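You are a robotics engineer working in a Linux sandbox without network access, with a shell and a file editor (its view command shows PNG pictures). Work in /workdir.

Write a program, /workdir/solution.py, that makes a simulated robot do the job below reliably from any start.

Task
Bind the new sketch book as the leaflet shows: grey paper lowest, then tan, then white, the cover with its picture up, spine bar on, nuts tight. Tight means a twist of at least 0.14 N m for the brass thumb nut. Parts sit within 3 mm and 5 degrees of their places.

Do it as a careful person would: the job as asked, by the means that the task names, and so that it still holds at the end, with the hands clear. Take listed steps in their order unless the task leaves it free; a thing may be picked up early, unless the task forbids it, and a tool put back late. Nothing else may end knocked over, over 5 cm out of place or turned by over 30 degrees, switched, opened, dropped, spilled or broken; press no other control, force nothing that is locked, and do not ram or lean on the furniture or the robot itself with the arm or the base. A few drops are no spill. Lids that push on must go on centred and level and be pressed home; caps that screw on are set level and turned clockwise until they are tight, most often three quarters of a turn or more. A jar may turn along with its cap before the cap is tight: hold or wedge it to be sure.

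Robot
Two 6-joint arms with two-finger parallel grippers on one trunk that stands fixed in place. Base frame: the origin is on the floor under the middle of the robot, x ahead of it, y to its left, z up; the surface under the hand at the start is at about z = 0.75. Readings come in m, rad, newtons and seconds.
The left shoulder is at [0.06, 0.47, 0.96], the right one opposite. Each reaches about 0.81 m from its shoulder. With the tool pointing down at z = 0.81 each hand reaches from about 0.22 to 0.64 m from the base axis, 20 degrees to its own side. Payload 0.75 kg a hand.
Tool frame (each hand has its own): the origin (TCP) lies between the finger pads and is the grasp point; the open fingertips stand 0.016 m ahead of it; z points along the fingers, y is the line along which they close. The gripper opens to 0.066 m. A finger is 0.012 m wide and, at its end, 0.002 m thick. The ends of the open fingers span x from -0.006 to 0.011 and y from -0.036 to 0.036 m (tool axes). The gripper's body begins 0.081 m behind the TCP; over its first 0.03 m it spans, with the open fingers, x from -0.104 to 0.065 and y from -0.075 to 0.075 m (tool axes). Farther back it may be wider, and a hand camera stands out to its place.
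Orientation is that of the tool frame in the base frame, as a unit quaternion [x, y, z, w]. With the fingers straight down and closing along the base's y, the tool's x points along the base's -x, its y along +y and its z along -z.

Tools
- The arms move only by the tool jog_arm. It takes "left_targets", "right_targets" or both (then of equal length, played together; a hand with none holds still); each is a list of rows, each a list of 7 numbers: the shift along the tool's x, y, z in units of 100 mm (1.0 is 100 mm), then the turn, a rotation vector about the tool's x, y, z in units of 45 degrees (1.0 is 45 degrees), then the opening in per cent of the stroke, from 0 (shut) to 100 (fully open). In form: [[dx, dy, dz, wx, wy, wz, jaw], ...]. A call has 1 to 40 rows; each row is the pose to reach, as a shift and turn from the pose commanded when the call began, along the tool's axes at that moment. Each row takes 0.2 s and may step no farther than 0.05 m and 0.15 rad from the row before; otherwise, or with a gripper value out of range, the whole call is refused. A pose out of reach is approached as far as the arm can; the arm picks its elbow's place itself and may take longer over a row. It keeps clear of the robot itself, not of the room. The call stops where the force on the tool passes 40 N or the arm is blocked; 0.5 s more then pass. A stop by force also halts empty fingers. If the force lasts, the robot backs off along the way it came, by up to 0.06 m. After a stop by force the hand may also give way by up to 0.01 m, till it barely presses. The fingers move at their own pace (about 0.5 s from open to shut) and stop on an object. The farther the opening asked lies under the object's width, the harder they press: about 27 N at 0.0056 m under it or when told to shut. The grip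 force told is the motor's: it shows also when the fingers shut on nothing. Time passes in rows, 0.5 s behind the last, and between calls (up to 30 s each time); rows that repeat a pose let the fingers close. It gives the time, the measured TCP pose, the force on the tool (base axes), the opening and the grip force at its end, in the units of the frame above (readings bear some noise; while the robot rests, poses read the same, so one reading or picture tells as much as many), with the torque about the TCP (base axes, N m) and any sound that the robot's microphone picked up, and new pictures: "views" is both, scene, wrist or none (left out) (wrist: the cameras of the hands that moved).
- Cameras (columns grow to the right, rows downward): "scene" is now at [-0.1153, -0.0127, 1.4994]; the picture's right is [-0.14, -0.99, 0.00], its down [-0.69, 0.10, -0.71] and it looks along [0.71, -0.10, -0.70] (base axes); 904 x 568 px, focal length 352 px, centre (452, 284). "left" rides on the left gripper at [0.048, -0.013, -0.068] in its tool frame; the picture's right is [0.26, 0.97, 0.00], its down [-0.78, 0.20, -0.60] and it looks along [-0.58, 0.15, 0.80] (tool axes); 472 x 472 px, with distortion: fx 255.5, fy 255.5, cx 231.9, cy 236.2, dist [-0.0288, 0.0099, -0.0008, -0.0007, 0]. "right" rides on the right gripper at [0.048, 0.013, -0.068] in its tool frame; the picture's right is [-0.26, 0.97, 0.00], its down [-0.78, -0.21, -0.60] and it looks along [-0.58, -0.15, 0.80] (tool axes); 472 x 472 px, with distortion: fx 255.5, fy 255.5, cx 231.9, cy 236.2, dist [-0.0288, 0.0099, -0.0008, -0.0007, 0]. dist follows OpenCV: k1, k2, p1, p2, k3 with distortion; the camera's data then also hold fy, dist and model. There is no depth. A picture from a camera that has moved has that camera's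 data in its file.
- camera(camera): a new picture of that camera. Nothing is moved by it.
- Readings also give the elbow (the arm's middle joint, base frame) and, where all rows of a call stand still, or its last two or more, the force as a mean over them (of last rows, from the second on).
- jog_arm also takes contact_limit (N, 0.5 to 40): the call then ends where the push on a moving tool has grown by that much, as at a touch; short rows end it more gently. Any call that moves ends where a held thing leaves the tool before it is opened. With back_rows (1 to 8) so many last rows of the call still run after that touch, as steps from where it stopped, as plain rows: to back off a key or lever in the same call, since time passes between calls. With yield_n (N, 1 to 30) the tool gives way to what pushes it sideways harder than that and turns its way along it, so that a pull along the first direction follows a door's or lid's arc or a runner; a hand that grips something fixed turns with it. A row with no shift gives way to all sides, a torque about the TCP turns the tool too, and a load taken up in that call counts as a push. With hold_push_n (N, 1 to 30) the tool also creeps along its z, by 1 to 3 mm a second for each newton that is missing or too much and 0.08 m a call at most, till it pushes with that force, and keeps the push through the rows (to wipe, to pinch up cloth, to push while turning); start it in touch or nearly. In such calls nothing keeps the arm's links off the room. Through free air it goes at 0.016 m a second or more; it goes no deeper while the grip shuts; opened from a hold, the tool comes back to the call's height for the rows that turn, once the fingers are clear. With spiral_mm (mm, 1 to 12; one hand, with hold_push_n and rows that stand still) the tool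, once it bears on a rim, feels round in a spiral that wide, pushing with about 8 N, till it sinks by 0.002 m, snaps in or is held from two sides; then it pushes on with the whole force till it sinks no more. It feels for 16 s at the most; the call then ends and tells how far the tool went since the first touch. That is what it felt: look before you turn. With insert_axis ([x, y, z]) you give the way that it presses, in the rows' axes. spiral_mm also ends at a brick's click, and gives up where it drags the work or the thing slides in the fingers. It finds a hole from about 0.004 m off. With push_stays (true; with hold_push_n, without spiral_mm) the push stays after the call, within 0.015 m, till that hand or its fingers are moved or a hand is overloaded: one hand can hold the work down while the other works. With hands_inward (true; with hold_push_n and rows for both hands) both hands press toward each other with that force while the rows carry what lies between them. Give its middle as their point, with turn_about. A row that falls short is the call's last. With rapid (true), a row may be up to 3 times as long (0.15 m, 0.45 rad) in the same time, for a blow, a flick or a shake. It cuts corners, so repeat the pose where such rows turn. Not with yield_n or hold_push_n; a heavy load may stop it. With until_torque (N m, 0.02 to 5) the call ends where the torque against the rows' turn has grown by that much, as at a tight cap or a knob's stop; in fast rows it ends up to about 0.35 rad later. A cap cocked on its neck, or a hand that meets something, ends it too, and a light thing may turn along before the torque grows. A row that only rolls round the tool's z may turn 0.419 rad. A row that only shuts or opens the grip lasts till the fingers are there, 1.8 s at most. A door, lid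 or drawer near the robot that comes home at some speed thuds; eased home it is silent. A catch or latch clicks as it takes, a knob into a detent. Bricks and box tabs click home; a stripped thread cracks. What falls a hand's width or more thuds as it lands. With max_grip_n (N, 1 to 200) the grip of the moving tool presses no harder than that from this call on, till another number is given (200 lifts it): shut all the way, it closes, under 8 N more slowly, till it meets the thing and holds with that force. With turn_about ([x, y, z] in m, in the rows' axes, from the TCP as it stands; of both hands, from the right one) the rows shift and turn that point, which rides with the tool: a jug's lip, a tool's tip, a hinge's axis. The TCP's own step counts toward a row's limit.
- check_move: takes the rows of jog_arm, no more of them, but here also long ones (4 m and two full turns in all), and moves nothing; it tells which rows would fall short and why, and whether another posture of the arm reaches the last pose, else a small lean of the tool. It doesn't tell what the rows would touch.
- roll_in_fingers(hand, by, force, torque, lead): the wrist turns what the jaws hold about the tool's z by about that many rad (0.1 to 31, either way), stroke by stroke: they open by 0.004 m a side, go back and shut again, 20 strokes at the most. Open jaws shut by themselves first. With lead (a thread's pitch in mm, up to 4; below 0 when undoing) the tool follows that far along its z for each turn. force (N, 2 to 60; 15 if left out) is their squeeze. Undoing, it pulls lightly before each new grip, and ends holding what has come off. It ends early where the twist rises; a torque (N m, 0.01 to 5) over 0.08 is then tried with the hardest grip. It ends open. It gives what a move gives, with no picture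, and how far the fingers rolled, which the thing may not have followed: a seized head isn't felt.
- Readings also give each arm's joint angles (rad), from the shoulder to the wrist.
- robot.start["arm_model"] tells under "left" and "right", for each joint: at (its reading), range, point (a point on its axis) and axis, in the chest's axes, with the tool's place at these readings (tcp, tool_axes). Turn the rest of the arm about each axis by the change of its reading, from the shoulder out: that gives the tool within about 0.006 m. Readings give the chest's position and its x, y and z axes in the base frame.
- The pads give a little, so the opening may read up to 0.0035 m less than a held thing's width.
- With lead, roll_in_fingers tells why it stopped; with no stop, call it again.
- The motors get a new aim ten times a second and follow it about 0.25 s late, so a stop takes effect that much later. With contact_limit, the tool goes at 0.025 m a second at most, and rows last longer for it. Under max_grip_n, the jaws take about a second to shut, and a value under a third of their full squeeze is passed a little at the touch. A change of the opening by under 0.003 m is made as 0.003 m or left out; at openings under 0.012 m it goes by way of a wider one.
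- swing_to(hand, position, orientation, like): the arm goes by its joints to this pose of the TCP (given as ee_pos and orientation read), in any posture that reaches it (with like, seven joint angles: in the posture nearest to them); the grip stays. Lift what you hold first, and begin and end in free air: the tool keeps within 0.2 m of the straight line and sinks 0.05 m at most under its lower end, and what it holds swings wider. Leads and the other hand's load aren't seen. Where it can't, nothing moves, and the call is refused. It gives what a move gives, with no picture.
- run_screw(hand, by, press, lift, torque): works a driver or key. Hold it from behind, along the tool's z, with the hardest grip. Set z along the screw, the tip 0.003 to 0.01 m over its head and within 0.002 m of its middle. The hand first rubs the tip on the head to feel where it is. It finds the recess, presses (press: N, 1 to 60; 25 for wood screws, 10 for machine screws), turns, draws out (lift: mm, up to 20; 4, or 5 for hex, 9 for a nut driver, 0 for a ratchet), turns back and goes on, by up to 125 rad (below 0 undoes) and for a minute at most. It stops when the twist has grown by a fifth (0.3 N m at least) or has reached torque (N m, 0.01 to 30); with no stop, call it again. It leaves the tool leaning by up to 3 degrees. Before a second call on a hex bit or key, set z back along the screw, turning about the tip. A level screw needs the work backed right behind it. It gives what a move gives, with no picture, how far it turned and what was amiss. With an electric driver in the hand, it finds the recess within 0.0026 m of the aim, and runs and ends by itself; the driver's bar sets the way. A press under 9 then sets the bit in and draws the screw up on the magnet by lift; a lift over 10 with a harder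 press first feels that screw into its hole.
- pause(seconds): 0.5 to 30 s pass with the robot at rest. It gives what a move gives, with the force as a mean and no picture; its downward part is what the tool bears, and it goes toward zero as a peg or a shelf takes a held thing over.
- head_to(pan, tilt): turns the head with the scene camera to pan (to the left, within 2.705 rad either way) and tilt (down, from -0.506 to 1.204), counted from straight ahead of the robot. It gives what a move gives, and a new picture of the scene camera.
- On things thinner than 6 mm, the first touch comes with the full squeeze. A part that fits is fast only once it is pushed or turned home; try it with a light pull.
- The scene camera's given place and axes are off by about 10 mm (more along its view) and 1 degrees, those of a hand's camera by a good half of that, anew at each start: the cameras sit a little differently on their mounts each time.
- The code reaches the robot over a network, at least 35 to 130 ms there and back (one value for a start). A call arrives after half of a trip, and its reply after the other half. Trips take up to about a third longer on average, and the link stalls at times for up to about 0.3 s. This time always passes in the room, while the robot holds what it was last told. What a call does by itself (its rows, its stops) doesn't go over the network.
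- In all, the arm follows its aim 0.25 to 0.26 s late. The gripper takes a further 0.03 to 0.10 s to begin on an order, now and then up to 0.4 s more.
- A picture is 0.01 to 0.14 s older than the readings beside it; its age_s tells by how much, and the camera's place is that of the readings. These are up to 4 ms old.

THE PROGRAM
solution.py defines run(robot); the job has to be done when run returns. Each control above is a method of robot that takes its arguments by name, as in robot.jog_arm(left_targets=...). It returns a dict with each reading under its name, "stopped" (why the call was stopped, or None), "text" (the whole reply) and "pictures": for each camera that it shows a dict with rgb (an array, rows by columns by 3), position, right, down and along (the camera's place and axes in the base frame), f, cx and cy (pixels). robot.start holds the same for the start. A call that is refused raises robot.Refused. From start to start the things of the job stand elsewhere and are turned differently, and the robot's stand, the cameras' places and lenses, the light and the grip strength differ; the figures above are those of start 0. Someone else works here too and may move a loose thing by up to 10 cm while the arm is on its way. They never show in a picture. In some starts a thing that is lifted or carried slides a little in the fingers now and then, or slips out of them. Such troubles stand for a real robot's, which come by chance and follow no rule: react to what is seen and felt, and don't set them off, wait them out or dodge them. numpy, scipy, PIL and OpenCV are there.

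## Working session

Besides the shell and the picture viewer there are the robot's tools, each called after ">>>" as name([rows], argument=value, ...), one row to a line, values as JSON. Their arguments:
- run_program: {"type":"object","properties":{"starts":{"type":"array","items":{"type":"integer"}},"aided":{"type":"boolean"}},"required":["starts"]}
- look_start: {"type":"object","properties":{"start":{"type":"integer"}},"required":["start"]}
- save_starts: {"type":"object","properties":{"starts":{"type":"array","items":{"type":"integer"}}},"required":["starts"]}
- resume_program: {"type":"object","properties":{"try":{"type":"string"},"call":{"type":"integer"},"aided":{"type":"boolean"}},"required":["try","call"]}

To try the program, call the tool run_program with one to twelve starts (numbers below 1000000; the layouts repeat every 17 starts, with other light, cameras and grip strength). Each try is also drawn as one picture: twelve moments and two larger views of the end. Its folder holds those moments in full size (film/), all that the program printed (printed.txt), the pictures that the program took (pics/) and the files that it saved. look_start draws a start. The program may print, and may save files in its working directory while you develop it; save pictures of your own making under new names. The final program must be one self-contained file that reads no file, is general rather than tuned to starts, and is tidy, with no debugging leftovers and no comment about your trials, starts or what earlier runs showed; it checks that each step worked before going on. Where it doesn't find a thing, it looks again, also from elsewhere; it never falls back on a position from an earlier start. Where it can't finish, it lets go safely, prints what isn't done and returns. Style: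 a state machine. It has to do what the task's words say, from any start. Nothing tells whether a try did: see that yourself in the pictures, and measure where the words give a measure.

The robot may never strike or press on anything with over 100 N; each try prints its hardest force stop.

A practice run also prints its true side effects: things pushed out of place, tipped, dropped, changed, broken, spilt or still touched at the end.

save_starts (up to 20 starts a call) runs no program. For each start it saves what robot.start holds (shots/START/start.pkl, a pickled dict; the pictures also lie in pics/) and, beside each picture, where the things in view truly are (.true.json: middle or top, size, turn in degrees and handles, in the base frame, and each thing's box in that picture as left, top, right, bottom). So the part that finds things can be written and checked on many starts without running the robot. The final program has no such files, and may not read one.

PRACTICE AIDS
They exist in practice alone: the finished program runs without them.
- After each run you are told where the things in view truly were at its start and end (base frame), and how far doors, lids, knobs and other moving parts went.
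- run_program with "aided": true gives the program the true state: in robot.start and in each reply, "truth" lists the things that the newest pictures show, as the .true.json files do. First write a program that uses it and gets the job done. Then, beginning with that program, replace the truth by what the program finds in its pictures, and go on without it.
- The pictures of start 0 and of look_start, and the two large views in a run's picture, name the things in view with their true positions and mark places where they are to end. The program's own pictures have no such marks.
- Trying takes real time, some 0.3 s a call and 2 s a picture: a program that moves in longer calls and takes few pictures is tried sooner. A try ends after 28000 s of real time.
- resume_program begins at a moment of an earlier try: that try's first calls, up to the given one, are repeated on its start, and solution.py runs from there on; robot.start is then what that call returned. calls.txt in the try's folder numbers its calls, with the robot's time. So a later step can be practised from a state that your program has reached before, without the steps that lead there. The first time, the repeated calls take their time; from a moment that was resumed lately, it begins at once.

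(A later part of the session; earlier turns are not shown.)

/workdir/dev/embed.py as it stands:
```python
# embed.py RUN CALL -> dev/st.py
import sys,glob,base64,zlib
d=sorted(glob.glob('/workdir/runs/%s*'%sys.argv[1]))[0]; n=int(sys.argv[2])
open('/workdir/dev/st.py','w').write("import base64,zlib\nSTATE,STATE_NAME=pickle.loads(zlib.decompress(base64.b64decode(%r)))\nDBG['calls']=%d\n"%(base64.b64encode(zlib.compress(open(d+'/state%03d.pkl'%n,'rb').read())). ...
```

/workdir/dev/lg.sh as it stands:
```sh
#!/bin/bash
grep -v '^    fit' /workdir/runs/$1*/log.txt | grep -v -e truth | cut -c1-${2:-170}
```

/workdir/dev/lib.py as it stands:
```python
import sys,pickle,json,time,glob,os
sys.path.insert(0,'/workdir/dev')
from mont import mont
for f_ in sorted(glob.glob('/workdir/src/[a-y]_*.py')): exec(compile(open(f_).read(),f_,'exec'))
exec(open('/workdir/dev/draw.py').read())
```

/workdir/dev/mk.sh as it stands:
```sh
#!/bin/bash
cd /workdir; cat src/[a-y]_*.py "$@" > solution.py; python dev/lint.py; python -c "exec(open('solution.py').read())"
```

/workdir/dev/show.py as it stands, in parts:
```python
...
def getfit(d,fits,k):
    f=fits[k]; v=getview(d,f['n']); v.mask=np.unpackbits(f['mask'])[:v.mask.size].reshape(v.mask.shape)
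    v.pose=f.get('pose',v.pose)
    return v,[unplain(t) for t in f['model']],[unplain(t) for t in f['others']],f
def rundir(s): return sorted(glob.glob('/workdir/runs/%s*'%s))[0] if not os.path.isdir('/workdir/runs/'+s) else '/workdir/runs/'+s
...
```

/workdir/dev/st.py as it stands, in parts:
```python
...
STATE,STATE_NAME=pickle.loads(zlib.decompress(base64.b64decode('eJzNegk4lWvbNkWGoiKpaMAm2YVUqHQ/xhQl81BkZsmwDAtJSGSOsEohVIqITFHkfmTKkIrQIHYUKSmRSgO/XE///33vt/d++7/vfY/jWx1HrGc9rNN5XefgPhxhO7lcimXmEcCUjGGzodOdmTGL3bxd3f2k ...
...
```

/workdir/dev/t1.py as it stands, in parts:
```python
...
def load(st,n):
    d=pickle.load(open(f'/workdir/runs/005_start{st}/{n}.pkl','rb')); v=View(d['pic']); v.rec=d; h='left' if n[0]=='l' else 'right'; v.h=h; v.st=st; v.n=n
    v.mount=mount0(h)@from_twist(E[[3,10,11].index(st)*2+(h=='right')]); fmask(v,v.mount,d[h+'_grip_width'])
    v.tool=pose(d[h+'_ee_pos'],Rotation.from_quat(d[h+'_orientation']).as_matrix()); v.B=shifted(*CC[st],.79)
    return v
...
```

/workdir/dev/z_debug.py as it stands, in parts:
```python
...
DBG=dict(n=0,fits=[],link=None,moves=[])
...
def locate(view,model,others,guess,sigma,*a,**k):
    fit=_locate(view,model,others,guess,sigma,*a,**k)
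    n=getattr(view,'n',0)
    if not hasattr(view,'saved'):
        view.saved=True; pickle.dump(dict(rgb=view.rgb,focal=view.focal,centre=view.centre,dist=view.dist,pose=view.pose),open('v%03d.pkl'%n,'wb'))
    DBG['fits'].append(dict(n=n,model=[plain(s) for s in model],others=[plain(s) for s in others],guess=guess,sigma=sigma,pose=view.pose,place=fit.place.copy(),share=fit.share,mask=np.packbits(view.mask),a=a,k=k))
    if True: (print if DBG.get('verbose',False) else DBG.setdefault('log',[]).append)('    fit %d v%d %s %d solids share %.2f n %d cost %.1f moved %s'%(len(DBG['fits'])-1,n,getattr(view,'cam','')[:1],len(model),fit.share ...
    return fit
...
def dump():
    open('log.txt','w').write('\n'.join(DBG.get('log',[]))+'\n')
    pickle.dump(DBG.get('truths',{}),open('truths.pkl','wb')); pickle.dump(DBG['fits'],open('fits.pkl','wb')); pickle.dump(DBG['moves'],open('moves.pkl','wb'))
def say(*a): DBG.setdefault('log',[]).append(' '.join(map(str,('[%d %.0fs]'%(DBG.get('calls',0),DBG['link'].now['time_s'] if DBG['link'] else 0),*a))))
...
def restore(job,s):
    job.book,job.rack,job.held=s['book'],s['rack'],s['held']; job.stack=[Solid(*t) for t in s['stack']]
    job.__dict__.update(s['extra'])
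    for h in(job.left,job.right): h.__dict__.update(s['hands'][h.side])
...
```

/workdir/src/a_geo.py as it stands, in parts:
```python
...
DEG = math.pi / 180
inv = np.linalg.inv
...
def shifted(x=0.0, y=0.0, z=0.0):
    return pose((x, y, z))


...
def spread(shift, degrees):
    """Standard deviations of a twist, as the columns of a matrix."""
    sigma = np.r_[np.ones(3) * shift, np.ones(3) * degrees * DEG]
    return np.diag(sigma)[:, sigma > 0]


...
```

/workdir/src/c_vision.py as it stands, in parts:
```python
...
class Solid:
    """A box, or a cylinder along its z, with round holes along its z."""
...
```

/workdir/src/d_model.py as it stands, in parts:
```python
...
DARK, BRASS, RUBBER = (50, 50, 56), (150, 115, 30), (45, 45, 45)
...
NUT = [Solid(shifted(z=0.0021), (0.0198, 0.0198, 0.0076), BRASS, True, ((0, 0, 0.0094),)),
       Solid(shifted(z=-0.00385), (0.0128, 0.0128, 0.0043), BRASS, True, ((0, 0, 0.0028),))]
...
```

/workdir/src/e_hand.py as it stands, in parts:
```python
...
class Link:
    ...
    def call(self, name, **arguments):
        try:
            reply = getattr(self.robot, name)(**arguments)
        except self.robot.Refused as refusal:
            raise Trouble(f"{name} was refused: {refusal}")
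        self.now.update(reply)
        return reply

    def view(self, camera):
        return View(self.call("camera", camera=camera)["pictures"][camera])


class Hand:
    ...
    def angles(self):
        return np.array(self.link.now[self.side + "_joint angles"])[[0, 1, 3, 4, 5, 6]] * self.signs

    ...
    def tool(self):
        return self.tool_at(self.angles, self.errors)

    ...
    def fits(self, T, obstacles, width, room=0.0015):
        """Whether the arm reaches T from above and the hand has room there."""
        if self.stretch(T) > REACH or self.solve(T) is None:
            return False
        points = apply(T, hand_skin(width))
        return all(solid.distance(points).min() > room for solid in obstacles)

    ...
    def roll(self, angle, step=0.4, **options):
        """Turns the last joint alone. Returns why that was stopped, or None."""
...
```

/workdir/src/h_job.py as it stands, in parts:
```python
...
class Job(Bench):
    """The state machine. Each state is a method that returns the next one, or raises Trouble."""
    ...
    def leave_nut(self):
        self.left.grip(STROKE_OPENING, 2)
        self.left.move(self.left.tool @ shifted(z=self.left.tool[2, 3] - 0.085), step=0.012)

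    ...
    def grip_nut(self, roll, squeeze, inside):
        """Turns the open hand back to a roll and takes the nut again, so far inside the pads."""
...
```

```bash
cd /workdir && python dev/yaw.py 028_start0 290 520 | grep -v shut
```

```text
[290 396s] turned 5.39 firm 0 height 59.0 tip [ 0.2 -3.4 55. ] lean 13.1 j6 2.70 w 19.4 13.1 F [4.9, -4.0, 7.9] Tz 0.07
     -> nut turned 311 total 2136 z 0.821  seen 47.6 81.2 59.1 0.46 book [0.476, -0.044, 0.804]
[298 406s] turned 0.52 firm 1 height 59.0 tip [ 1.7 -1.8 56.5] lean 14.2 j6 -2.18 w 19.8 12.3 F [-5.9, 4.4, 0.8] Tz -0.11
     -> nut turned 34 total 2170 z 0.821  seen 45.9 81.1 59.2 0.49 book [0.475, -0.044, 0.804]
[309 422s] turned 0.89 firm 0 height 59.0 tip [ 2. -4.6 57. ] lean 13.3 j6 0.42 w 19.7 26.9 F [1.3, -3.6, 12.8] Tz 0.17
     -> nut turned 49 total 2219 z 0.821  seen 45.6 81.5 59.1 0.52 book [0.474, -0.044, 0.804]
[319 437s] turned 0.89 firm 0 height 59.0 tip [ 0.7 -3.8 56.6] lean 12.8 j6 0.45 w 19.0 26.2 F [-11.4, 8.3, 2.2] Tz 0.13
     -> nut turned 16 total 2235 z 0.821  seen 44.7 80.8 59.1 0.52 book [0.474, -0.044, 0.804]
[328 453s] turned 0.88 firm 0 height 59.0 tip [ 2.2 -4.2 56.5] lean 12.9 j6 0.45 w 19.4 26.4 F [8.6, -6.7, 12.4] Tz 0.17
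     -> nut turned 37 total 2272 z 0.821  seen 46.3 81.5 58.9 0.57 book [0.474, -0.044, 0.804]
[337 466s] turned 0.88 firm 0 height 59.0 tip [ 2.5 -3.4 53.7] lean 13.2 j6 0.44 w 19.0 26.9 F [12.0, -12.5, 11.7] Tz 0.16
     -> nut turned 5 total 2277 z 0.821  seen 45.4 81.9 58.9 0.58 book [0.475, -0.044, 0.804]
[347 481s] turned 0.88 firm 0 height 59.0 tip [ 1.5 -3.5 54. ] lean 12.9 j6 0.45 w 19.0 26.7 F [-9.2, 6.5, 5.9] Tz 0.19
     -> nut turned 2 total 2279 z 0.821  seen 45.4 82.1 59.  0.52 book [0.474, -0.044, 0.804]
[355 496s] turned 0.89 firm 0 height 59.0 tip [ 2.6 -6.4 54.7] lean 13.3 j6 0.44 w 19.0 26.9 F [-0.6, 0.2, 8.1] Tz 0.12
     -> nut turned 1 total 2280 z 0.821  seen 45.6 81.2 58.9 0.53 book [0.474, -0.044, 0.804]
[363 509s] turned 0.89 firm 0 height 59.0 tip [ 1.6 -4.8 54.2] lean 13.1 j6 0.46 w 19.0 27.0 F [-6.5, 6.0, 3.3] Tz 0.21
     -> nut turned 0 total 2280 z 0.821  seen 45.1 79.8 58.9 0.6 book [0.474, -0.046, 0.804]
[372 524s] turned 0.88 firm 0 height 59.0 tip [ 3.3 -6.2 54.7] lean 13.6 j6 0.45 w 19.4 27.3 F [1.6, -2.0, 7.4] Tz 0.13
     -> nut turned 5 total 2285 z 0.821  seen 48.2 77.4 59.1 0.45 book [0.475, -0.047, 0.804]
[380 538s] turned 0.88 firm 0 height 59.0 tip [ 3.5 -6.4 56.1] lean 14.2 j6 0.43 w 19.8 26.8 F [-7.2, 5.9, 6.6] Tz 0.18
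     -> nut turned 23 total 2308 z 0.821  seen 48.8 76.1 59.1 0.39 book [0.475, -0.048, 0.804]
[384 542s] TROUBLE the nut isn't seen on its post
[389 550s] on posts {-0.047: None, 0.0: None, 0.047: np.float64(0.0590969947480712)} known {0.047: 0.059}
     -> nut turned 0 total 2308 z 0.821  seen 47.9 77.1 59.2 0.49 book [0.475, -0.048, 0.804]
[398 563s] turned 1.11 firm 1 height 59.0 tip [ 0.2 -3. 55. ] lean 14.2 j6 -1.57 w 19.8 15.8 F [-6.6, 5.3, -1.0] Tz -0.04
     -> nut turned 32 total 2340 z 0.821  seen 45.3 76.9 59.1 0.5 book [0.475, -0.048, 0.804]
[407 578s] turned 0.89 firm 0 height 59.0 tip [ 0.6 -5.9 57.8] lean 14.3 j6 0.43 w 19.8 26.8 F [2.4, -3.6, 5.8] Tz 0.09
     -> nut turned 0 total 2340 z 0.821  seen 49.3 77.6 59.1 0.24 book [0.475, -0.047, 0.804]
[411 581s] TROUBLE the nut isn't seen on its post
[416 590s] on posts {-0.047: None, 0.0: None, 0.047: np.float64(0.05906011610963692)} known {0.047: 0.059}
     -> nut turned 0 total 2340 z 0.821  seen 47.9 77.6 59.1 0.49 book [0.475, -0.047, 0.804]
[425 604s] turned 1.18 firm 1 height 59.0 tip [ 4.5 -0.1 56.4] lean 14.5 j6 -1.51 w 20.0 16.0 F [9.9, -8.2, 7.1] Tz -0.12
     -> nut turned 6 total 2346 z 0.821  seen 46.  78.6 59.1 0.47 book [0.474, -0.047, 0.804]
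[435 619s] turned 0.88 firm 0 height 59.0 tip [ 1.7 -3.7 56.6] lean 14.3 j6 0.41 w 19.2 25.2 F [4.6, -5.8, 10.4] Tz 0.22
     -> nut turned 15 total 2361 z 0.821  seen 48.3 78.4 59.1 0.39 book [0.475, -0.046, 0.804]
[439 622s] TROUBLE the nut isn't seen on its post
[444 630s] on posts {-0.047: None, 0.0: None, 0.047: np.float64(0.05899643090334529)} known {0.047: 0.059}
     -> nut turned 0 total 2361 z 0.821  seen 47.  79.4 59.1 0.5 book [0.475, -0.046, 0.804]
[454 645s] turned 1.50 firm 0 height 59.0 tip [-7.1 -7. 56.9] lean 13.7 j6 -1.18 w 15.2 0.9 F [1.2, -0.9, 3.2] Tz -0.06
     -> nut turned 0 total 2361 z 0.821  seen 47.1 80.  59.2 0.47 book [0.475, -0.045, 0.804]
[463 661s] turned 0.87 firm 0 height 59.0 tip [ 2.8 -5.9 59.2] lean 14.6 j6 0.45 w 19.4 27.3 F [2.6, -4.3, 9.4] Tz 0.26
     -> nut turned 0 total 2361 z 0.821  seen 47.7 79.9 59.2 0.54 book [0.475, -0.045, 0.804]
[471 674s] turned 0.88 firm 0 height 59.0 tip [ 2.9 -3.9 56.7] lean 14.0 j6 0.43 w 19.4 27.1 F [5.3, -6.8, 6.5] Tz 0.28
     -> nut turned -1 total 2360 z 0.821  seen 46.2 80.8 59.1 0.48 book [0.474, -0.045, 0.804]
[479 688s] turned 0.89 firm 0 height 59.0 tip [ 3.1 -4.5 56.3] lean 14.2 j6 0.46 w 19.0 27.3 F [5.0, -4.9, 6.1] Tz 0.17
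     -> nut turned 6 total 2366 z 0.821  seen 48.3 80.3 59.1 0.43 book [0.475, -0.044, 0.804]
[487 700s] turned 0.88 firm 0 height 59.0 tip [ 3.8 -5.7 57.6] lean 14.1 j6 0.44 w 19.0 27.2 F [6.9, -8.8, 4.8] Tz 0.19
     -> nut turned 1 total 2367 z 0.821  seen 48.1 81.2 59.2 0.38 book [0.476, -0.044, 0.804]
[491 704s] TROUBLE the nut isn't seen on its post
[496 712s] on posts {-0.047: None, 0.0: None, 0.047: np.float64(0.05910753134358733)} known {0.047: 0.059}
     -> nut turned 0 total 2367 z 0.821  seen 47.7 81.6 59.2 0.43 book [0.476, -0.044, 0.804]
[505 728s] turned 3.49 firm 0 height 59.0 tip [ 0.4 3.3 57.1] lean 13.5 j6 0.81 w 15.7 0.0 F [-7.6, 6.6, -0.9] Tz 0.01
     -> nut turned 357 total 2724 z 0.821  seen 47.  74.8 59.1 0.5 book [0.476, -0.051, 0.804]
[517 745s] turned 0.89 firm 0 height 59.0 tip [ 2. -4.5 56.8] lean 15.3 j6 0.44 w 19.0 27.3 F [6.4, -6.6, 9.0] Tz 0.14
```

```bash
cd /workdir && ls runs/028_start9/state2* && cat > dev/x4.py <<'E'
def nutyaw(job):
    r=job.link.call('camera',camera='left'); t=[x for x in r['truth'] if 'nut' in x['name'] and x['centre'][2]>0.81]
    return t[0]['yaw'] if t else None
def run(robot):
    job=Job(robot); DBG['link']=job.link; restore(job,STATE); self=job; h=self.left
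    try:
        for k in range(5):
            self.grip_nut(-0.45,0.0073,0.003)
            self.link.view('left')
            row=[]
            y0=nutyaw(job)
            for i in range(9):
                h.roll(0.1,0.05); n=job.link.now
                row.append('%.0f/%.0f/%.2f/w%.1f/z%.0f'%((h.angles[5]+0.45)/DEG,(y0-nutyaw(job)+180)%360-180,np.dot(n['left_torque'],-h.tool[:3,2]),h.width*1000,(h.tool@shifted(z=0.016))[2,3]*1000))
            self.link.view('left')
            say(' '.join(row)); self.leave_nut(); say('after release',(y0-nutyaw(job)+180)%360-180)
    finally: dump()
E
python dev/embed.py 028_start9 246; dev/mk.sh dev/z_debug.py dev/st.py dev/x4.py
```

```text
runs/028_start9/state200.pkl
runs/028_start9/state211.pkl
runs/028_start9/state221.pkl
runs/028_start9/state229.pkl
runs/028_start9/state238.pkl
runs/028_start9/state246.pkl
runs/028_start9/state254.pkl
runs/028_start9/state262.pkl
runs/028_start9/state280.pkl
runs/028_start9/state288.pkl
runs/028_start9/state297.pkl
```

>>> resume_program(try="028_start9", call=246, aided=true)

```text
start 9: the program crashed; ended at 408 s after 89 calls; force stops 0; side effects: none; picture: runs/030_start9/film.png
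truly, at the start (base frame, m): back cover with posts middle [0.425, -0.045, 0.804], turned -90.0 degrees; grey paper block middle [0.415, -0.295, 0.86], turned 163.0 degrees; tan paper block middle [0.415, -0.385, 0.86], turned 139.0 degrees; white paper block middle [0.415, -0.25, 0.86], turned 147.0 degrees; front cover with daisies middle [0.415, -0.338, 0.863], turned 90.0 degrees; spine bar middle [0.415, 0.13, 0.776], turned -90.0 degrees; brass thumb nut middle [0.519, 0.258, 0.769], turned 148.0 degrees; brass thumb nut middle [0.529, 0.031, 0.769], turned -48.0 degrees; brass thumb nut middle [0.335, 0.058, 0.769], turned 4.0 degrees; binding drawing board middle [0.515, -0.08, 0.773], turned -90.0 degrees; leaflet middle [0.672, -0.08, 0.895], turned -90.0 degrees
truly, at the end (base frame, m): back cover with posts middle [0.424, -0.046, 0.804], turned -90.0 degrees; grey paper block middle [0.424, -0.044, 0.792], turned -90.0 degrees; tan paper block middle [0.424, -0.043, 0.797], turned -90.0 degrees; white paper block middle [0.424, -0.044, 0.802], turned -90.0 degrees; front cover with daisies middle [0.425, -0.045, 0.806], turned -90.0 degrees; spine bar middle [0.426, 0.036, 0.811], turned -90.0 degrees; brass thumb nut middle [0.519, 0.258, 0.769], turned 148.0 degrees; brass thumb nut middle [0.529, 0.031, 0.769], turned -48.0 degrees; brass thumb nut middle [0.472, 0.035, 0.821], turned -6.0 degrees; binding drawing board middle [0.515, -0.08, 0.773], turned -90.0 degrees; leaflet middle [0.672, -0.08, 0.895], turned -90.0 degrees; daisy card set middle [0.54, -0.757, 0.759], turned -93.0 degrees; red paint tin middle [0.64, -0.757, 0.76], turned -87.0 degrees
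Traceback (most recent call last):
  File "solution.py", line 1769, in run
    self.grip_nut(-0.45,0.0073,0.003)
    ~~~~~~~~~~~~~^^^^^^^^^^^^^^^^^^^^
  File "solution.py", line 1593, in grip_nut
    T = self.over_nut(self.watch_screwed_nut(), GRIP_Z)
                      ~~~~~~~~~~~~~~~~~~~~~~^^
  File "solution.py", line 1580, in watch_screwed_nut
    raise Trouble("the nut isn't seen on its post")
<run_path>.Trouble: the nut isn't seen on its post
```

```bash
cd /workdir && dev/lg.sh 030_start9 330; ls runs/030_start9/*.pkl | tr '\n' ' ' | sed 's#runs/030_start9/##g'
```

```text
[248 356s] book [-0.4 1.9 -0.0 | 0.0 0.0 -0.5] 0.51
[248 356s] nut on post [45.8 81.7 59. ] 0.52
[249 358s]    low tip [ 0.3 -1.5 59.3] lean 4.9 j6 -0.44 w 29.6 0.1 F [-8.8, 9.6, 1.4] Tz 0.03
[251 360s]    shut tip [ 1.6 -2.8 60.3] lean 5.2 j6 -0.44 w 19.1 22.5 F [-5.2, 4.7, 5.8] Tz 0.01
[272 370s] 6/0/0.23/w19.4/z60 12/0/0.17/w19.7/z60 17/1/0.12/w19.7/z59 23/1/0.14/w19.7/z59 29/1/0.13/w19.4/z59 35/1/0.10/w19.4/z58 41/1/0.12/w19.1/z58 46/1/0.16/w19.1/z58 51/1/0.26/w19.4/z57
[275 372s] after release 1.0
[277 373s] book [-0.4 0.8 -0.0 | 0.0 0.0 -0.5] 0.45
[277 373s] nut on post [45.9 80.3 59. ] 0.51
[278 375s]    low tip [ 1.3 -1.7 58.8] lean 4.9 j6 -0.45 w 30.2 0.1 F [2.8, -2.8, 2.6] Tz -0.00
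[280 377s]    shut tip [ 1.6 -1.2 58.2] lean 4.9 j6 -0.45 w 19.1 23.0 F [-7.3, 7.9, 9.2] Tz 0.04
[301 387s] 5/0/0.18/w19.4/z57 11/0/0.22/w19.7/z57 17/0/0.14/w19.7/z56 22/0/0.10/w19.7/z56 28/0/0.11/w19.7/z55 34/0/0.11/w19.4/z55 40/0/0.04/w19.1/z54 45/3/0.14/w19.1/z54 51/7/0.11/w19.1/z54
[304 390s] after release 7.0
[306 391s] book [-0.4 0.0 -0.0 | 0.0 0.0 -0.5] 0.41
[306 391s] nut on post [46.9 80.  59.1] 0.44
[307 393s]    low tip [ 1.1 -1.6 60.5] lean 5.0 j6 -0.45 w 29.9 0.1 F [-1.7, 1.5, 2.2] Tz -0.01
[309 395s]    shut tip [ 1.3 -1.8 59.3] lean 5.0 j6 -0.45 w 19.1 23.1 F [-5.2, 5.1, 5.6] Tz 0.08
[330 404s] 5/0/0.19/w19.1/z59 10/0/0.21/w19.4/z58 16/0/0.20/w19.7/z58 22/1/0.15/w19.7/z59 28/1/0.15/w19.7/z58 34/1/0.10/w19.7/z59 40/1/0.09/w19.4/z58 46/1/0.05/w19.4/z57 51/1/0.13/w19.1/z57
[333 407s] after release 1.0
[335 408s] book [-0.4 -0.5 -0.0 | 0.0 0.0 -0.5] 0.33
[335 408s] nut on post [48.2 79.2 59.2] 0.39
fits.pkl moves.pkl truths.pkl v001.pkl v002.pkl v003.pkl v004.pkl v005.pkl v006.pkl v007.pkl v008.pkl v009.pkl v010.pkl 
```

```bash
cd /workdir && for r in 028_start0 028_start4; do grep -B3 "TROUBLE the nut isn't seen" runs/$r/log.txt | grep '  fit' | grep ' 2 solids' | cut -c1-100; done; python dev/show.py 028_start0 4 3 c170,90,320,240 $(grep -B3 "TROUBLE the nut isn't seen" runs/028_start0/log.txt | grep '  fit' | grep ' 2 solids' | awk '{print $2}' | head -8)
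```

```text
    fit 305 v96 l 2 solids share 0.39 n 80 cost 6.5 moved [2.4 -2.8 0.1 | -0.0 -0.0 0.0]
    fit 323 v100 l 2 solids share 0.24 n 49 cost 3.4 moved [2.3 -1.4 0.1 | 0.0 0.0 0.0]
    fit 340 v104 l 2 solids share 0.39 n 79 cost 2.0 moved [1.2 -1.5 0.1 | 0.0 -0.0 0.0]
    fit 370 v111 l 2 solids share 0.38 n 78 cost 2.2 moved [1.0 -1.4 0.2 | 0.0 -0.0 -0.0]
    fit 391 v116 l 2 solids share 0.37 n 75 cost 9.2 moved [2.6 -3.6 0.1 | 0.0 -0.0 -0.0]
    fit 405 v119 l 2 solids share 0.40 n 81 cost 2.8 moved [0.5 -1.8 0.2 | -0.0 0.0 -0.0]
    fit 517 v139 l 2 solids share 0.39 n 77 cost 1.0 moved [0.5 -1.4 -0.0 | 0.0 -0.0 -0.0]
    fit 559 v149 l 2 solids share 0.39 n 75 cost 0.5 moved [-0.9 -0.3 0.1 | -0.0 0.0 0.0]
    fit 568 v151 l 2 solids share 0.36 n 71 cost 0.7 moved [-0.9 -0.7 0.1 | 0.0 -0.0 -0.0]
    fit 581 v154 l 2 solids share 0.40 n 76 cost 1.3 moved [1.6 -0.5 0.1 | -0.0 -0.0 -0.0]
    fit 714 v178 l 2 solids share 0.30 n 60 cost 0.8 moved [1.3 0.1 0.0 | 0.0 0.0 -0.0]
    fit 371 v93 l 2 solids share 0.38 n 75 cost 2.0 moved [0.8 -2.0 -0.0 | -0.0 -0.0 0.0]
    fit 497 v115 l 2 solids share 0.35 n 69 cost 5.8 moved [0.6 -3.4 -0.2 | 0.0 0.0 -0.0]
    fit 506 v117 l 2 solids share 0.40 n 79 cost 3.7 moved [-0.3 -2.7 -0.1 | 0.0 0.0 0.0]
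    fit 515 v119 l 2 solids share 0.40 n 79 cost 2.6 moved [-0.7 -2.2 -0.1 | -0.0 -0.0 0.0]
    fit 549 v127 l 2 solids share 0.31 n 61 cost 0.4 moved [-0.2 -0.2 0.1 | -0.0 -0.0 0.0]
```

View /workdir/v/a.png

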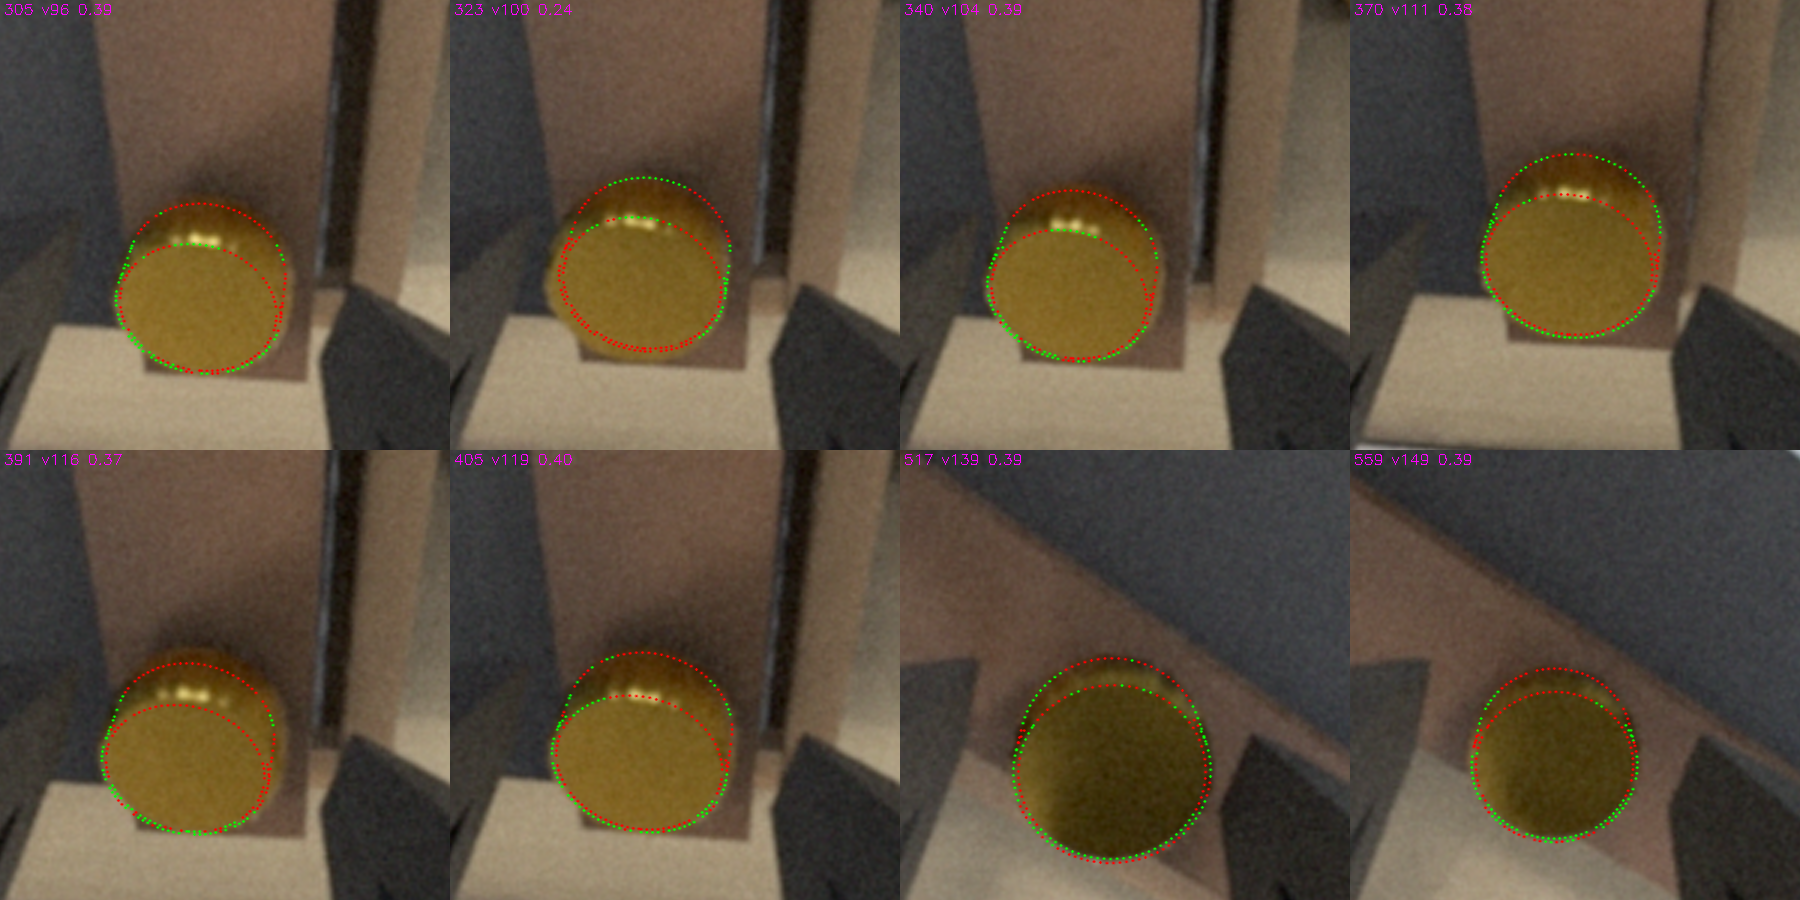

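```bash
cd /workdir && cat > dev/n14.py <<'E'
exec(open('/workdir/dev/show.py').read().split("if __name__")[0])
def say(*a): pass
import re
cases=[]
for r in ('028_start0','028_start4','028_start9','028_start14','028_start13','028_start6'):
    d=rundir(r); fits=pickle.load(open(d+'/fits.pkl','rb')); L=open(d+'/log.txt').read().split('\n'); ks=[]
    for a,b in zip(L,L[1:]):
        if 'nut on post' in b: ks.append(int(a.split()[1]))
    if r=='028_start13': ks=ks[:20]
    for k in ks[::max(1,len(ks)//9)]: cases.append((r,k)+getfit(d,fits,k))
print(len(cases))
def model(D,lo,hi,rim):
    return [Solid(shifted(z=(lo+hi)/2),(D,D,hi-lo),BRASS,True,((0,0,rim),) if rim else ()),NUT[1]]
for D,lo,hi,rim in [(0.0198,-0.0017,0.0059,0.0094),(0.0198,-0.0017,0.0059,0),(0.0202,-0.0017,0.0059,0),(0.0206,-0.0017,0.0059,0),(0.0206,-0.0012,0.0055,0),(0.021,-0.001,0.005,0),(0.0206,-0.002,0.005,0),(0.0206,-0.002,0.006,0),(0.0202,-0.0025,0.006,0)]:
    sh=[];zs=[];mv=[]
    for r,k,v,m,o,f in cases:
        fit=locate(v,model(D,lo,hi,rim),o,f['guess'],f['sigma'],300,3); sh.append(fit.share); mv.append((inv(f['guess'])@fit.place)[:2,3]*1000)
        f2=locate(v,model(D,lo,hi,rim),o,fit.place,spread([0.002,0.002,0.003],0),0,3); zs.append((inv(fit.place)@f2.place)[2,3]*1000)
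    print(D,lo,hi,rim,'share mean %.2f p10 %.2f min %.2f'%(np.mean(sh),np.percentile(sh,10),min(sh)),'free z %.1f +- %.1f'%(np.mean(zs),np.std(zs)),'move',np.mean(mv,0).round(1),np.std(mv,0).round(1),flush=True)
E
time python dev/n14.py
```

```text
59
0.0198 -0.0017 0.0059 0.0094 share mean 0.56 p10 0.42 min 0.35 free z 0.4 +- 1.0 move [ 0.  -0.5] [0.8 0.8]
0.0198 -0.0017 0.0059 0 share mean 0.66 p10 0.51 min 0.30 free z -0.1 +- 1.0 move [ 0.  -0.6] [0.8 0.8]
0.0202 -0.0017 0.0059 0 share mean 0.62 p10 0.44 min 0.29 free z -1.4 +- 1.1 move [-0.  -0.7] [0.8 0.9]
0.0206 -0.0017 0.0059 0 share mean 0.49 p10 0.35 min 0.27 free z -2.8 +- 1.2 move [-0.2 -0.8] [0.9 0.9]
0.0206 -0.0012 0.0055 0 share mean 0.56 p10 0.37 min 0.29 free z -1.8 +- 1.3 move [-0.1 -0.7] [0.8 0.8]
0.021 -0.001 0.005 0 share mean 0.50 p10 0.38 min 0.25 free z -2.4 +- 1.5 move [-0.1 -0.6] [0.8 0.9]
0.0206 -0.002 0.005 0 share mean 0.59 p10 0.41 min 0.29 free z -1.6 +- 1.2 move [-0.  -0.5] [0.8 0.8]
0.0206 -0.002 0.006 0 share mean 0.46 p10 0.35 min 0.26 free z -3.1 +- 1.2 move [-0.2 -0.9] [0.9 0.8]
0.0202 -0.0025 0.006 0 share mean 0.56 p10 0.43 min 0.27 free z -2.0 +- 1.2 move [ 0.  -0.7] [0.9 0.9]
real	1m18.235s
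user	1m17.309s
sys	0m0.924s
```

```bash
cd /workdir && dev/lg.sh 028_start13 150 | grep -v -e 'low tip' -e 'shut tip' -e turned -e 'nut on post' -e '] book' -e '  post ' -e '== turn' -e '== tight' -e 'torque grew' -e 'not placed' -e '== recover' -e '== check_posts' -e 'on posts' -e '== find_nuts' | sed 's/np.float64//g' | awk '/\[4[0-9][0-9] /{p=1} p' | head -110
```

```text
[412 609s] spots [[-0.001, 0.085, 0.07], [0.044, 0.085, 0.069], [0.115, 0.052, 0.007]]
[412 609s] == study_nut
[416 618s] rest {0: (0.24), 40: (0.4), 85: (0.4), 180: (0.43)} [-2.9 82.7 69.4] [ 0.  0. -1.] tri [ 1.5 82.  6
[416 618s] TROUBLE it isn't plain how a nut lies
[426 638s] spots [[-0.002, 0.085, 0.07], [0.044, 0.085, 0.069], [0.114, 0.052, 0.007]]
[426 638s] == study_nut
[430 648s] rest {0: (0.34), 40: (0.44), 85: (0.42), 180: (0.48)} [44.  82.4 69.6] [ 0.  0. -1.] tri [47.2 81.4
[430 648s] == take_nut
[433 655s] nut [-3.2 0.7 0.7 | 0.0 -0.0 -0.0] 0.57 hand [2.3 3.3 -30.7 | 0.2 0.2 -0.2]
[435 656s] nut [-0.0 -0.4 0.8 | -0.0 0.0 0.0] 0.5 hand [-1.4 0.2 -7.6 | -0.1 -0.1 -0.2]
[439 661s] width 0.0
[439 661s] TROUBLE the nut isn't between the fingers
[449 680s] spots [[-0.001, 0.085, 0.07], [0.044, 0.084, 0.069], [0.113, 0.052, 0.007]]
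[449 680s] == study_nut
[456 696s] rest {0: (0.63), 40: (0.48), 85: (0.44), 180: (0.32)} [122.1  56.5   6.3] [-0.  0.  1.] tri [117.2 
[456 696s] == take_nut
[456 696s] TROUBLE the hand has no room to take a nut
[466 719s] spots [[-0.001, 0.084, 0.07], [0.044, 0.084, 0.07], [0.116, 0.052, 0.007]]
[466 719s] == study_nut
[470 728s] rest {0: (0.29), 40: (0.47), 85: (0.39), 180: (0.41)} [-3.3 83.4 73.8] [-0.05  0.64  0.77] tri [ 1.
[470 728s] == take_nut
[472 736s] nut [1.3 -0.3 1.2 | -0.0 0.0 0.0] 0.24 hand [-2.7 -0.7 -28.8 | -0.1 0.2 0.1]
[476 743s] spots [[-0.001, 0.085, 0.07], [0.045, 0.084, 0.069], [0.114, 0.052, 0.007]]
[476 743s] == study_nut
[480 753s] rest {0: (0.24), 40: (0.4), 85: (0.44), 180: (0.41)} [-3.6 83.4 74.7] [-1.    0.01  0.09] tri [ 1.1
[480 753s] TROUBLE it isn't plain how a nut lies
[490 773s] spots [[-0.001, 0.084, 0.07], [0.045, 0.084, 0.069], [0.114, 0.052, 0.007]]
[490 773s] == study_nut
[494 782s] rest {0: (0.18), 40: (0.35), 85: (0.39), 180: (0.45)} [44.2 81.4 69.6] [ 0.  0. -1.] tri [47.5 80.2
[494 782s] TROUBLE it isn't plain how a nut lies
[504 803s] spots [[-0.001, 0.084, 0.07], [0.045, 0.084, 0.069], [0.115, 0.052, 0.007]]
[504 803s] == study_nut
[516 824s] spots [[-0.001, 0.084, 0.07], [0.045, 0.084, 0.069], [0.113, 0.052, 0.007]]
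[516 824s] == study_nut
[523 840s] rest {0: (0.67), 40: (0.43), 85: (0.44), 180: (0.28)} [122.8  56.3   6.2] [-0.  0.  1.] tri [117.7 
[523 840s] == take_nut
[523 840s] TROUBLE the hand has no room to take a nut
[533 863s] spots [[-0.001, 0.083, 0.07], [0.045, 0.083, 0.069], [0.114, 0.052, 0.007]]
[533 863s] == study_nut
[537 872s] rest {0: (0.24), 40: (0.4), 85: (0.36), 180: (0.42)} [-2.7 81.5 69.6] [ 0.  0. -1.] tri [ 1.1 80.8 
[537 872s] TROUBLE it isn't plain how a nut lies
[547 893s] spots [[-0.001, 0.083, 0.07], [0.045, 0.083, 0.069], [0.114, 0.052, 0.007]]
[547 893s] == study_nut
[551 902s] rest {0: (0.16), 40: (0.44), 85: (0.38), 180: (0.43)} [43.1 82.1 73.3] [0.05 0.64 0.77] tri [48.1 7
[551 902s] TROUBLE it isn't plain how a nut lies
[561 923s] spots [[-0.001, 0.083, 0.07], [0.045, 0.083, 0.069], [0.115, 0.052, 0.007]]
[561 923s] == study_nut
[568 937s] rest {0: (0.64), 40: (0.55), 85: (0.43), 180: (0.31)} [122.2  56.5   6.5] [-0. -0.  1.] tri [117.  
[568 937s] == take_nut
[568 937s] TROUBLE the hand has no room to take a nut
[578 960s] spots [[-0.001, 0.083, 0.07], [0.045, 0.083, 0.069], [0.114, 0.051, 0.007]]
[578 960s] == study_nut
[582 969s] rest {0: (0.28), 40: (0.49), 85: (0.35), 180: (0.48)} [-3.1 81.5 73.7] [-0.2   0.61  0.77] tri [ 1.
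[582 969s] == take_nut
[584 976s] nut [6.0 -0.5 3.7 | -0.0 -0.0 0.0] 0.28 hand [-7.4 0.6 -28.7 | -0.3 0.2 -0.1]
[588 983s] spots [[-0.001, 0.083, 0.07], [0.045, 0.083, 0.069], [0.112, 0.051, 0.007]]
[588 983s] == study_nut
[592 992s] rest {0: (0.27), 40: (0.46), 85: (0.34), 180: (0.46)} [-2.5 80.9 69.5] [ 0. -0. -1.] tri [ 1.7 80.5
[592 992s] == take_nut
[595 1002s] nut [-0.9 -1.8 1.2 | -0.0 0.0 -0.0] 0.48 hand [0.3 -2.8 -28.5 | 0.6 0.2 0.3]
[597 1004s] nut [-0.5 0.5 1.2 | 0.0 0.0 -0.0] 0.49 hand [-0.9 -1.3 -8.0 | 0.2 0.1 0.2]
[600 1008s] width 0.0185
[601 1008s] in hand [-0.4 0.2 -0.5 | -0.0 -0.2 0.1] [ 1.8 -0.3 14.7] 0.4 pitch 38
[601 1008s] == right_nut
[602 1010s]    STOPPED jog_arm stopped in row 2 (left hand): the held thing left the tool; the commanded pose is now the measured one
[602 1010s] TROUBLE the left arm was stopped: stopped in row 2 (left hand): the held thing left the tool; the commanded pose is now the measured one
[612 1026s] spots [[-0.001, 0.083, 0.069], [0.047, 0.082, 0.069], [0.116, 0.051, 0.007]]
[612 1026s] == study_nut
[616 1035s] rest {0: (0.36), 40: (0.47), 85: (0.34), 180: (0.5)} [45.2 80.9 69.5] [ 0. -0. -1.] tri [48.3 80.3
[616 1035s] == take_nut
[619 1043s] nut [-3.2 0.5 0.7 | -0.0 0.0 -0.0] 0.52 hand [1.5 3.2 -28.9 | -0.3 0.0 -0.1]
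[621 1044s] nut [0.3 -0.7 1.2 | 0.0 0.0 0.0] 0.53 hand [-0.1 1.0 -9.6 | -0.2 0.2 0.0]
[628 1051s] width 0.0
[628 1051s] TROUBLE the nut isn't between the fingers
[638 1070s] spots [[-0.002, 0.083, 0.07], [0.046, 0.083, 0.069], [0.114, 0.052, 0.007]]
[638 1070s] == study_nut
[650 1093s] spots [[-0.002, 0.083, 0.07], [0.046, 0.083, 0.069], [0.114, 0.051, 0.007]]
[650 1093s] == study_nut
[662 1117s] spots [[-0.002, 0.083, 0.07], [0.046, 0.082, 0.069], [0.114, 0.051, 0.007]]
[662 1117s] == study_nut
[669 1133s] rest {0: (0.63), 40: (0.48), 85: (0.44), 180: (0.16)} [122.8  56.3   6.2] [0. 0. 1.] tri [118.1  5
[669 1133s] == take_nut
[669 1133s] TROUBLE the hand has no room to take a nut
[679 1156s] spots [[-0.002, 0.083, 0.07], [0.046, 0.083, 0.069], [0.115, 0.051, 0.007]]
[679 1156s] == study_nut
[683 1165s] rest {0: (0.31), 40: (0.46), 85: (0.36), 180: (0.47)} [-2.3 81.3 69.4] [ 0.  0. -1.] tri [ 1.7 80.
[683 1165s] == take_nut
[686 1175s] nut [-1.0 -1.6 1.1 | -0.0 0.0 -0.0] 0.48 hand [0.9 0.0 -32.6 | -0.3 -0.3 0.1]
[688 1177s] nut [-0.5 1.1 1.1 | -0.0 0.0 -0.0] 0.5 hand [0.4 0.2 -8.2 | 0.3 -0.0 0.3]
[690 1180s] width 0.0185
[691 1180s] in hand [1.1 0.4 0.0 | 0.1 0.1 -0.1] [ 0.1 -0.4 14.2] 0.4 pitch 38
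[691 1180s] == right_nut
[693 1184s]    STOPPED jog_arm stopped in row 4 (left hand): the held thing left the tool; the commanded pose is now the measured one
[693 1184s] TROUBLE the left arm was stopped: stopped in row 4 (left hand): the held thing left the tool; the commanded pose is now the measured one
[703 1199s] spots [[0.002, 0.087, 0.064], [0.052, 0.084, 0.059], [0.113, 0.052, 0.007]]
[703 1199s] == study_nut
[713 1216s] spots [[0.002, 0.087, 0.064], [0.051, 0.084, 0.059], [0.114, 0.052, 0.007]]
[713 1216s] == study_nut
[719 1227s] rest {0: (0.44), 40: (0.36), 85: (0.43), 180: (0.21)} [46.5 86.8 65.7] [0. 0. 1.] tri [46.9 84.9 6
[719 1227s] TROUBLE it isn't plain how a nut lies
[729 1248s] spots [[0.002, 0.088, 0.064], [0.051, 0.085, 0.059], [0.115, 0.052, 0.007]]
[729 1248s] == study_nut
[741 1271s] spots [[0.001, 0.087, 0.064], [0.051, 0.085, 0.059], [0.114, 0.051, 0.007]]
[741 1271s] == study_nut
[753 1295s] spots [[0.001, 0.087, 0.064], [0.051, 0.085, 0.059], [0.115, 0.052, 0.007]]
[753 1295s] == study_nut
[765 1318s] spots [[0.002, 0.087, 0.064], [0.051, 0.085, 0.059], [0.114, 0.051, 0.007]]
[765 1318s] == study_nut
[777 1342s] spots [[0.001, 0.087, 0.064], [0.051, 0.085, 0.059], [0.115, 0.052, 0.007]]
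[777 1342s] == study_nut
```

```bash
cd /workdir; ls; ls src dev runs | head -150; wc -l src/*
```

```text
dev
pics
runs
shots
solution.py
src
src_old1
start0
v
dev:
arm.py
base.py
crop.py
draw.py
e1.py
e10.py
e11.py
e2.py
e3.py
e4.py
e5.py
e6.py
e7.py
e8.py
e9.py
embed.py
fing.pkl
fing.py
kin.py
lg.sh
lib.py
lint.py
mk.sh
mont.py
mv.py
n1.py
n10.py
n11.py
n12.py
n13.py
n14.py
n2.py
n3.py
n4.py
n5.py
n6.py
n7.py
n8.py
n9.py
pk.py
reg.py
res.sh
res1.pkl
res2.pkl
res3.pkl
show.py
st.py
strokes.py
t0.py
t1.py
t2.py
t3.py
t4.py
t5.py
t6.py
t7.py
t8.py
vis0.py
x1.py
x2.py
x3.py
x4.py
yaw.py
z_debug.py

runs:
002_start14
003_start0
004_start0
004_start3
005_start10
005_start11
005_start3
006_start3
007_start3
008_start3
009_start3
010_start5
011_start0
011_start3
012_start0
012_start2
012_start3
012_start6
013_start2
013_start3
013_start6
014_start3
015_start3
016_start0
016_start14
016_start2
016_start4
016_start6
016_start9
017_start2
018_start2
019_start2
020_start2
021_start2
022_start2
023_start2
024_start2
025_start2
026_start2
027_start2
028_start0
028_start13
028_start14
028_start2
028_start4
028_start6
028_start9
029_start2
030_start9
reg

src:
a_geo.py
c_vision.py
d_model.py
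e_hand.py
f_search.py
g_bench.py
h_job.py
   92 src/a_geo.py
  290 src/c_vision.py
  116 src/d_model.py
  363 src/e_hand.py
  138 src/f_search.py
  106 src/g_bench.py
  592 src/h_job.py
 1697 total
```

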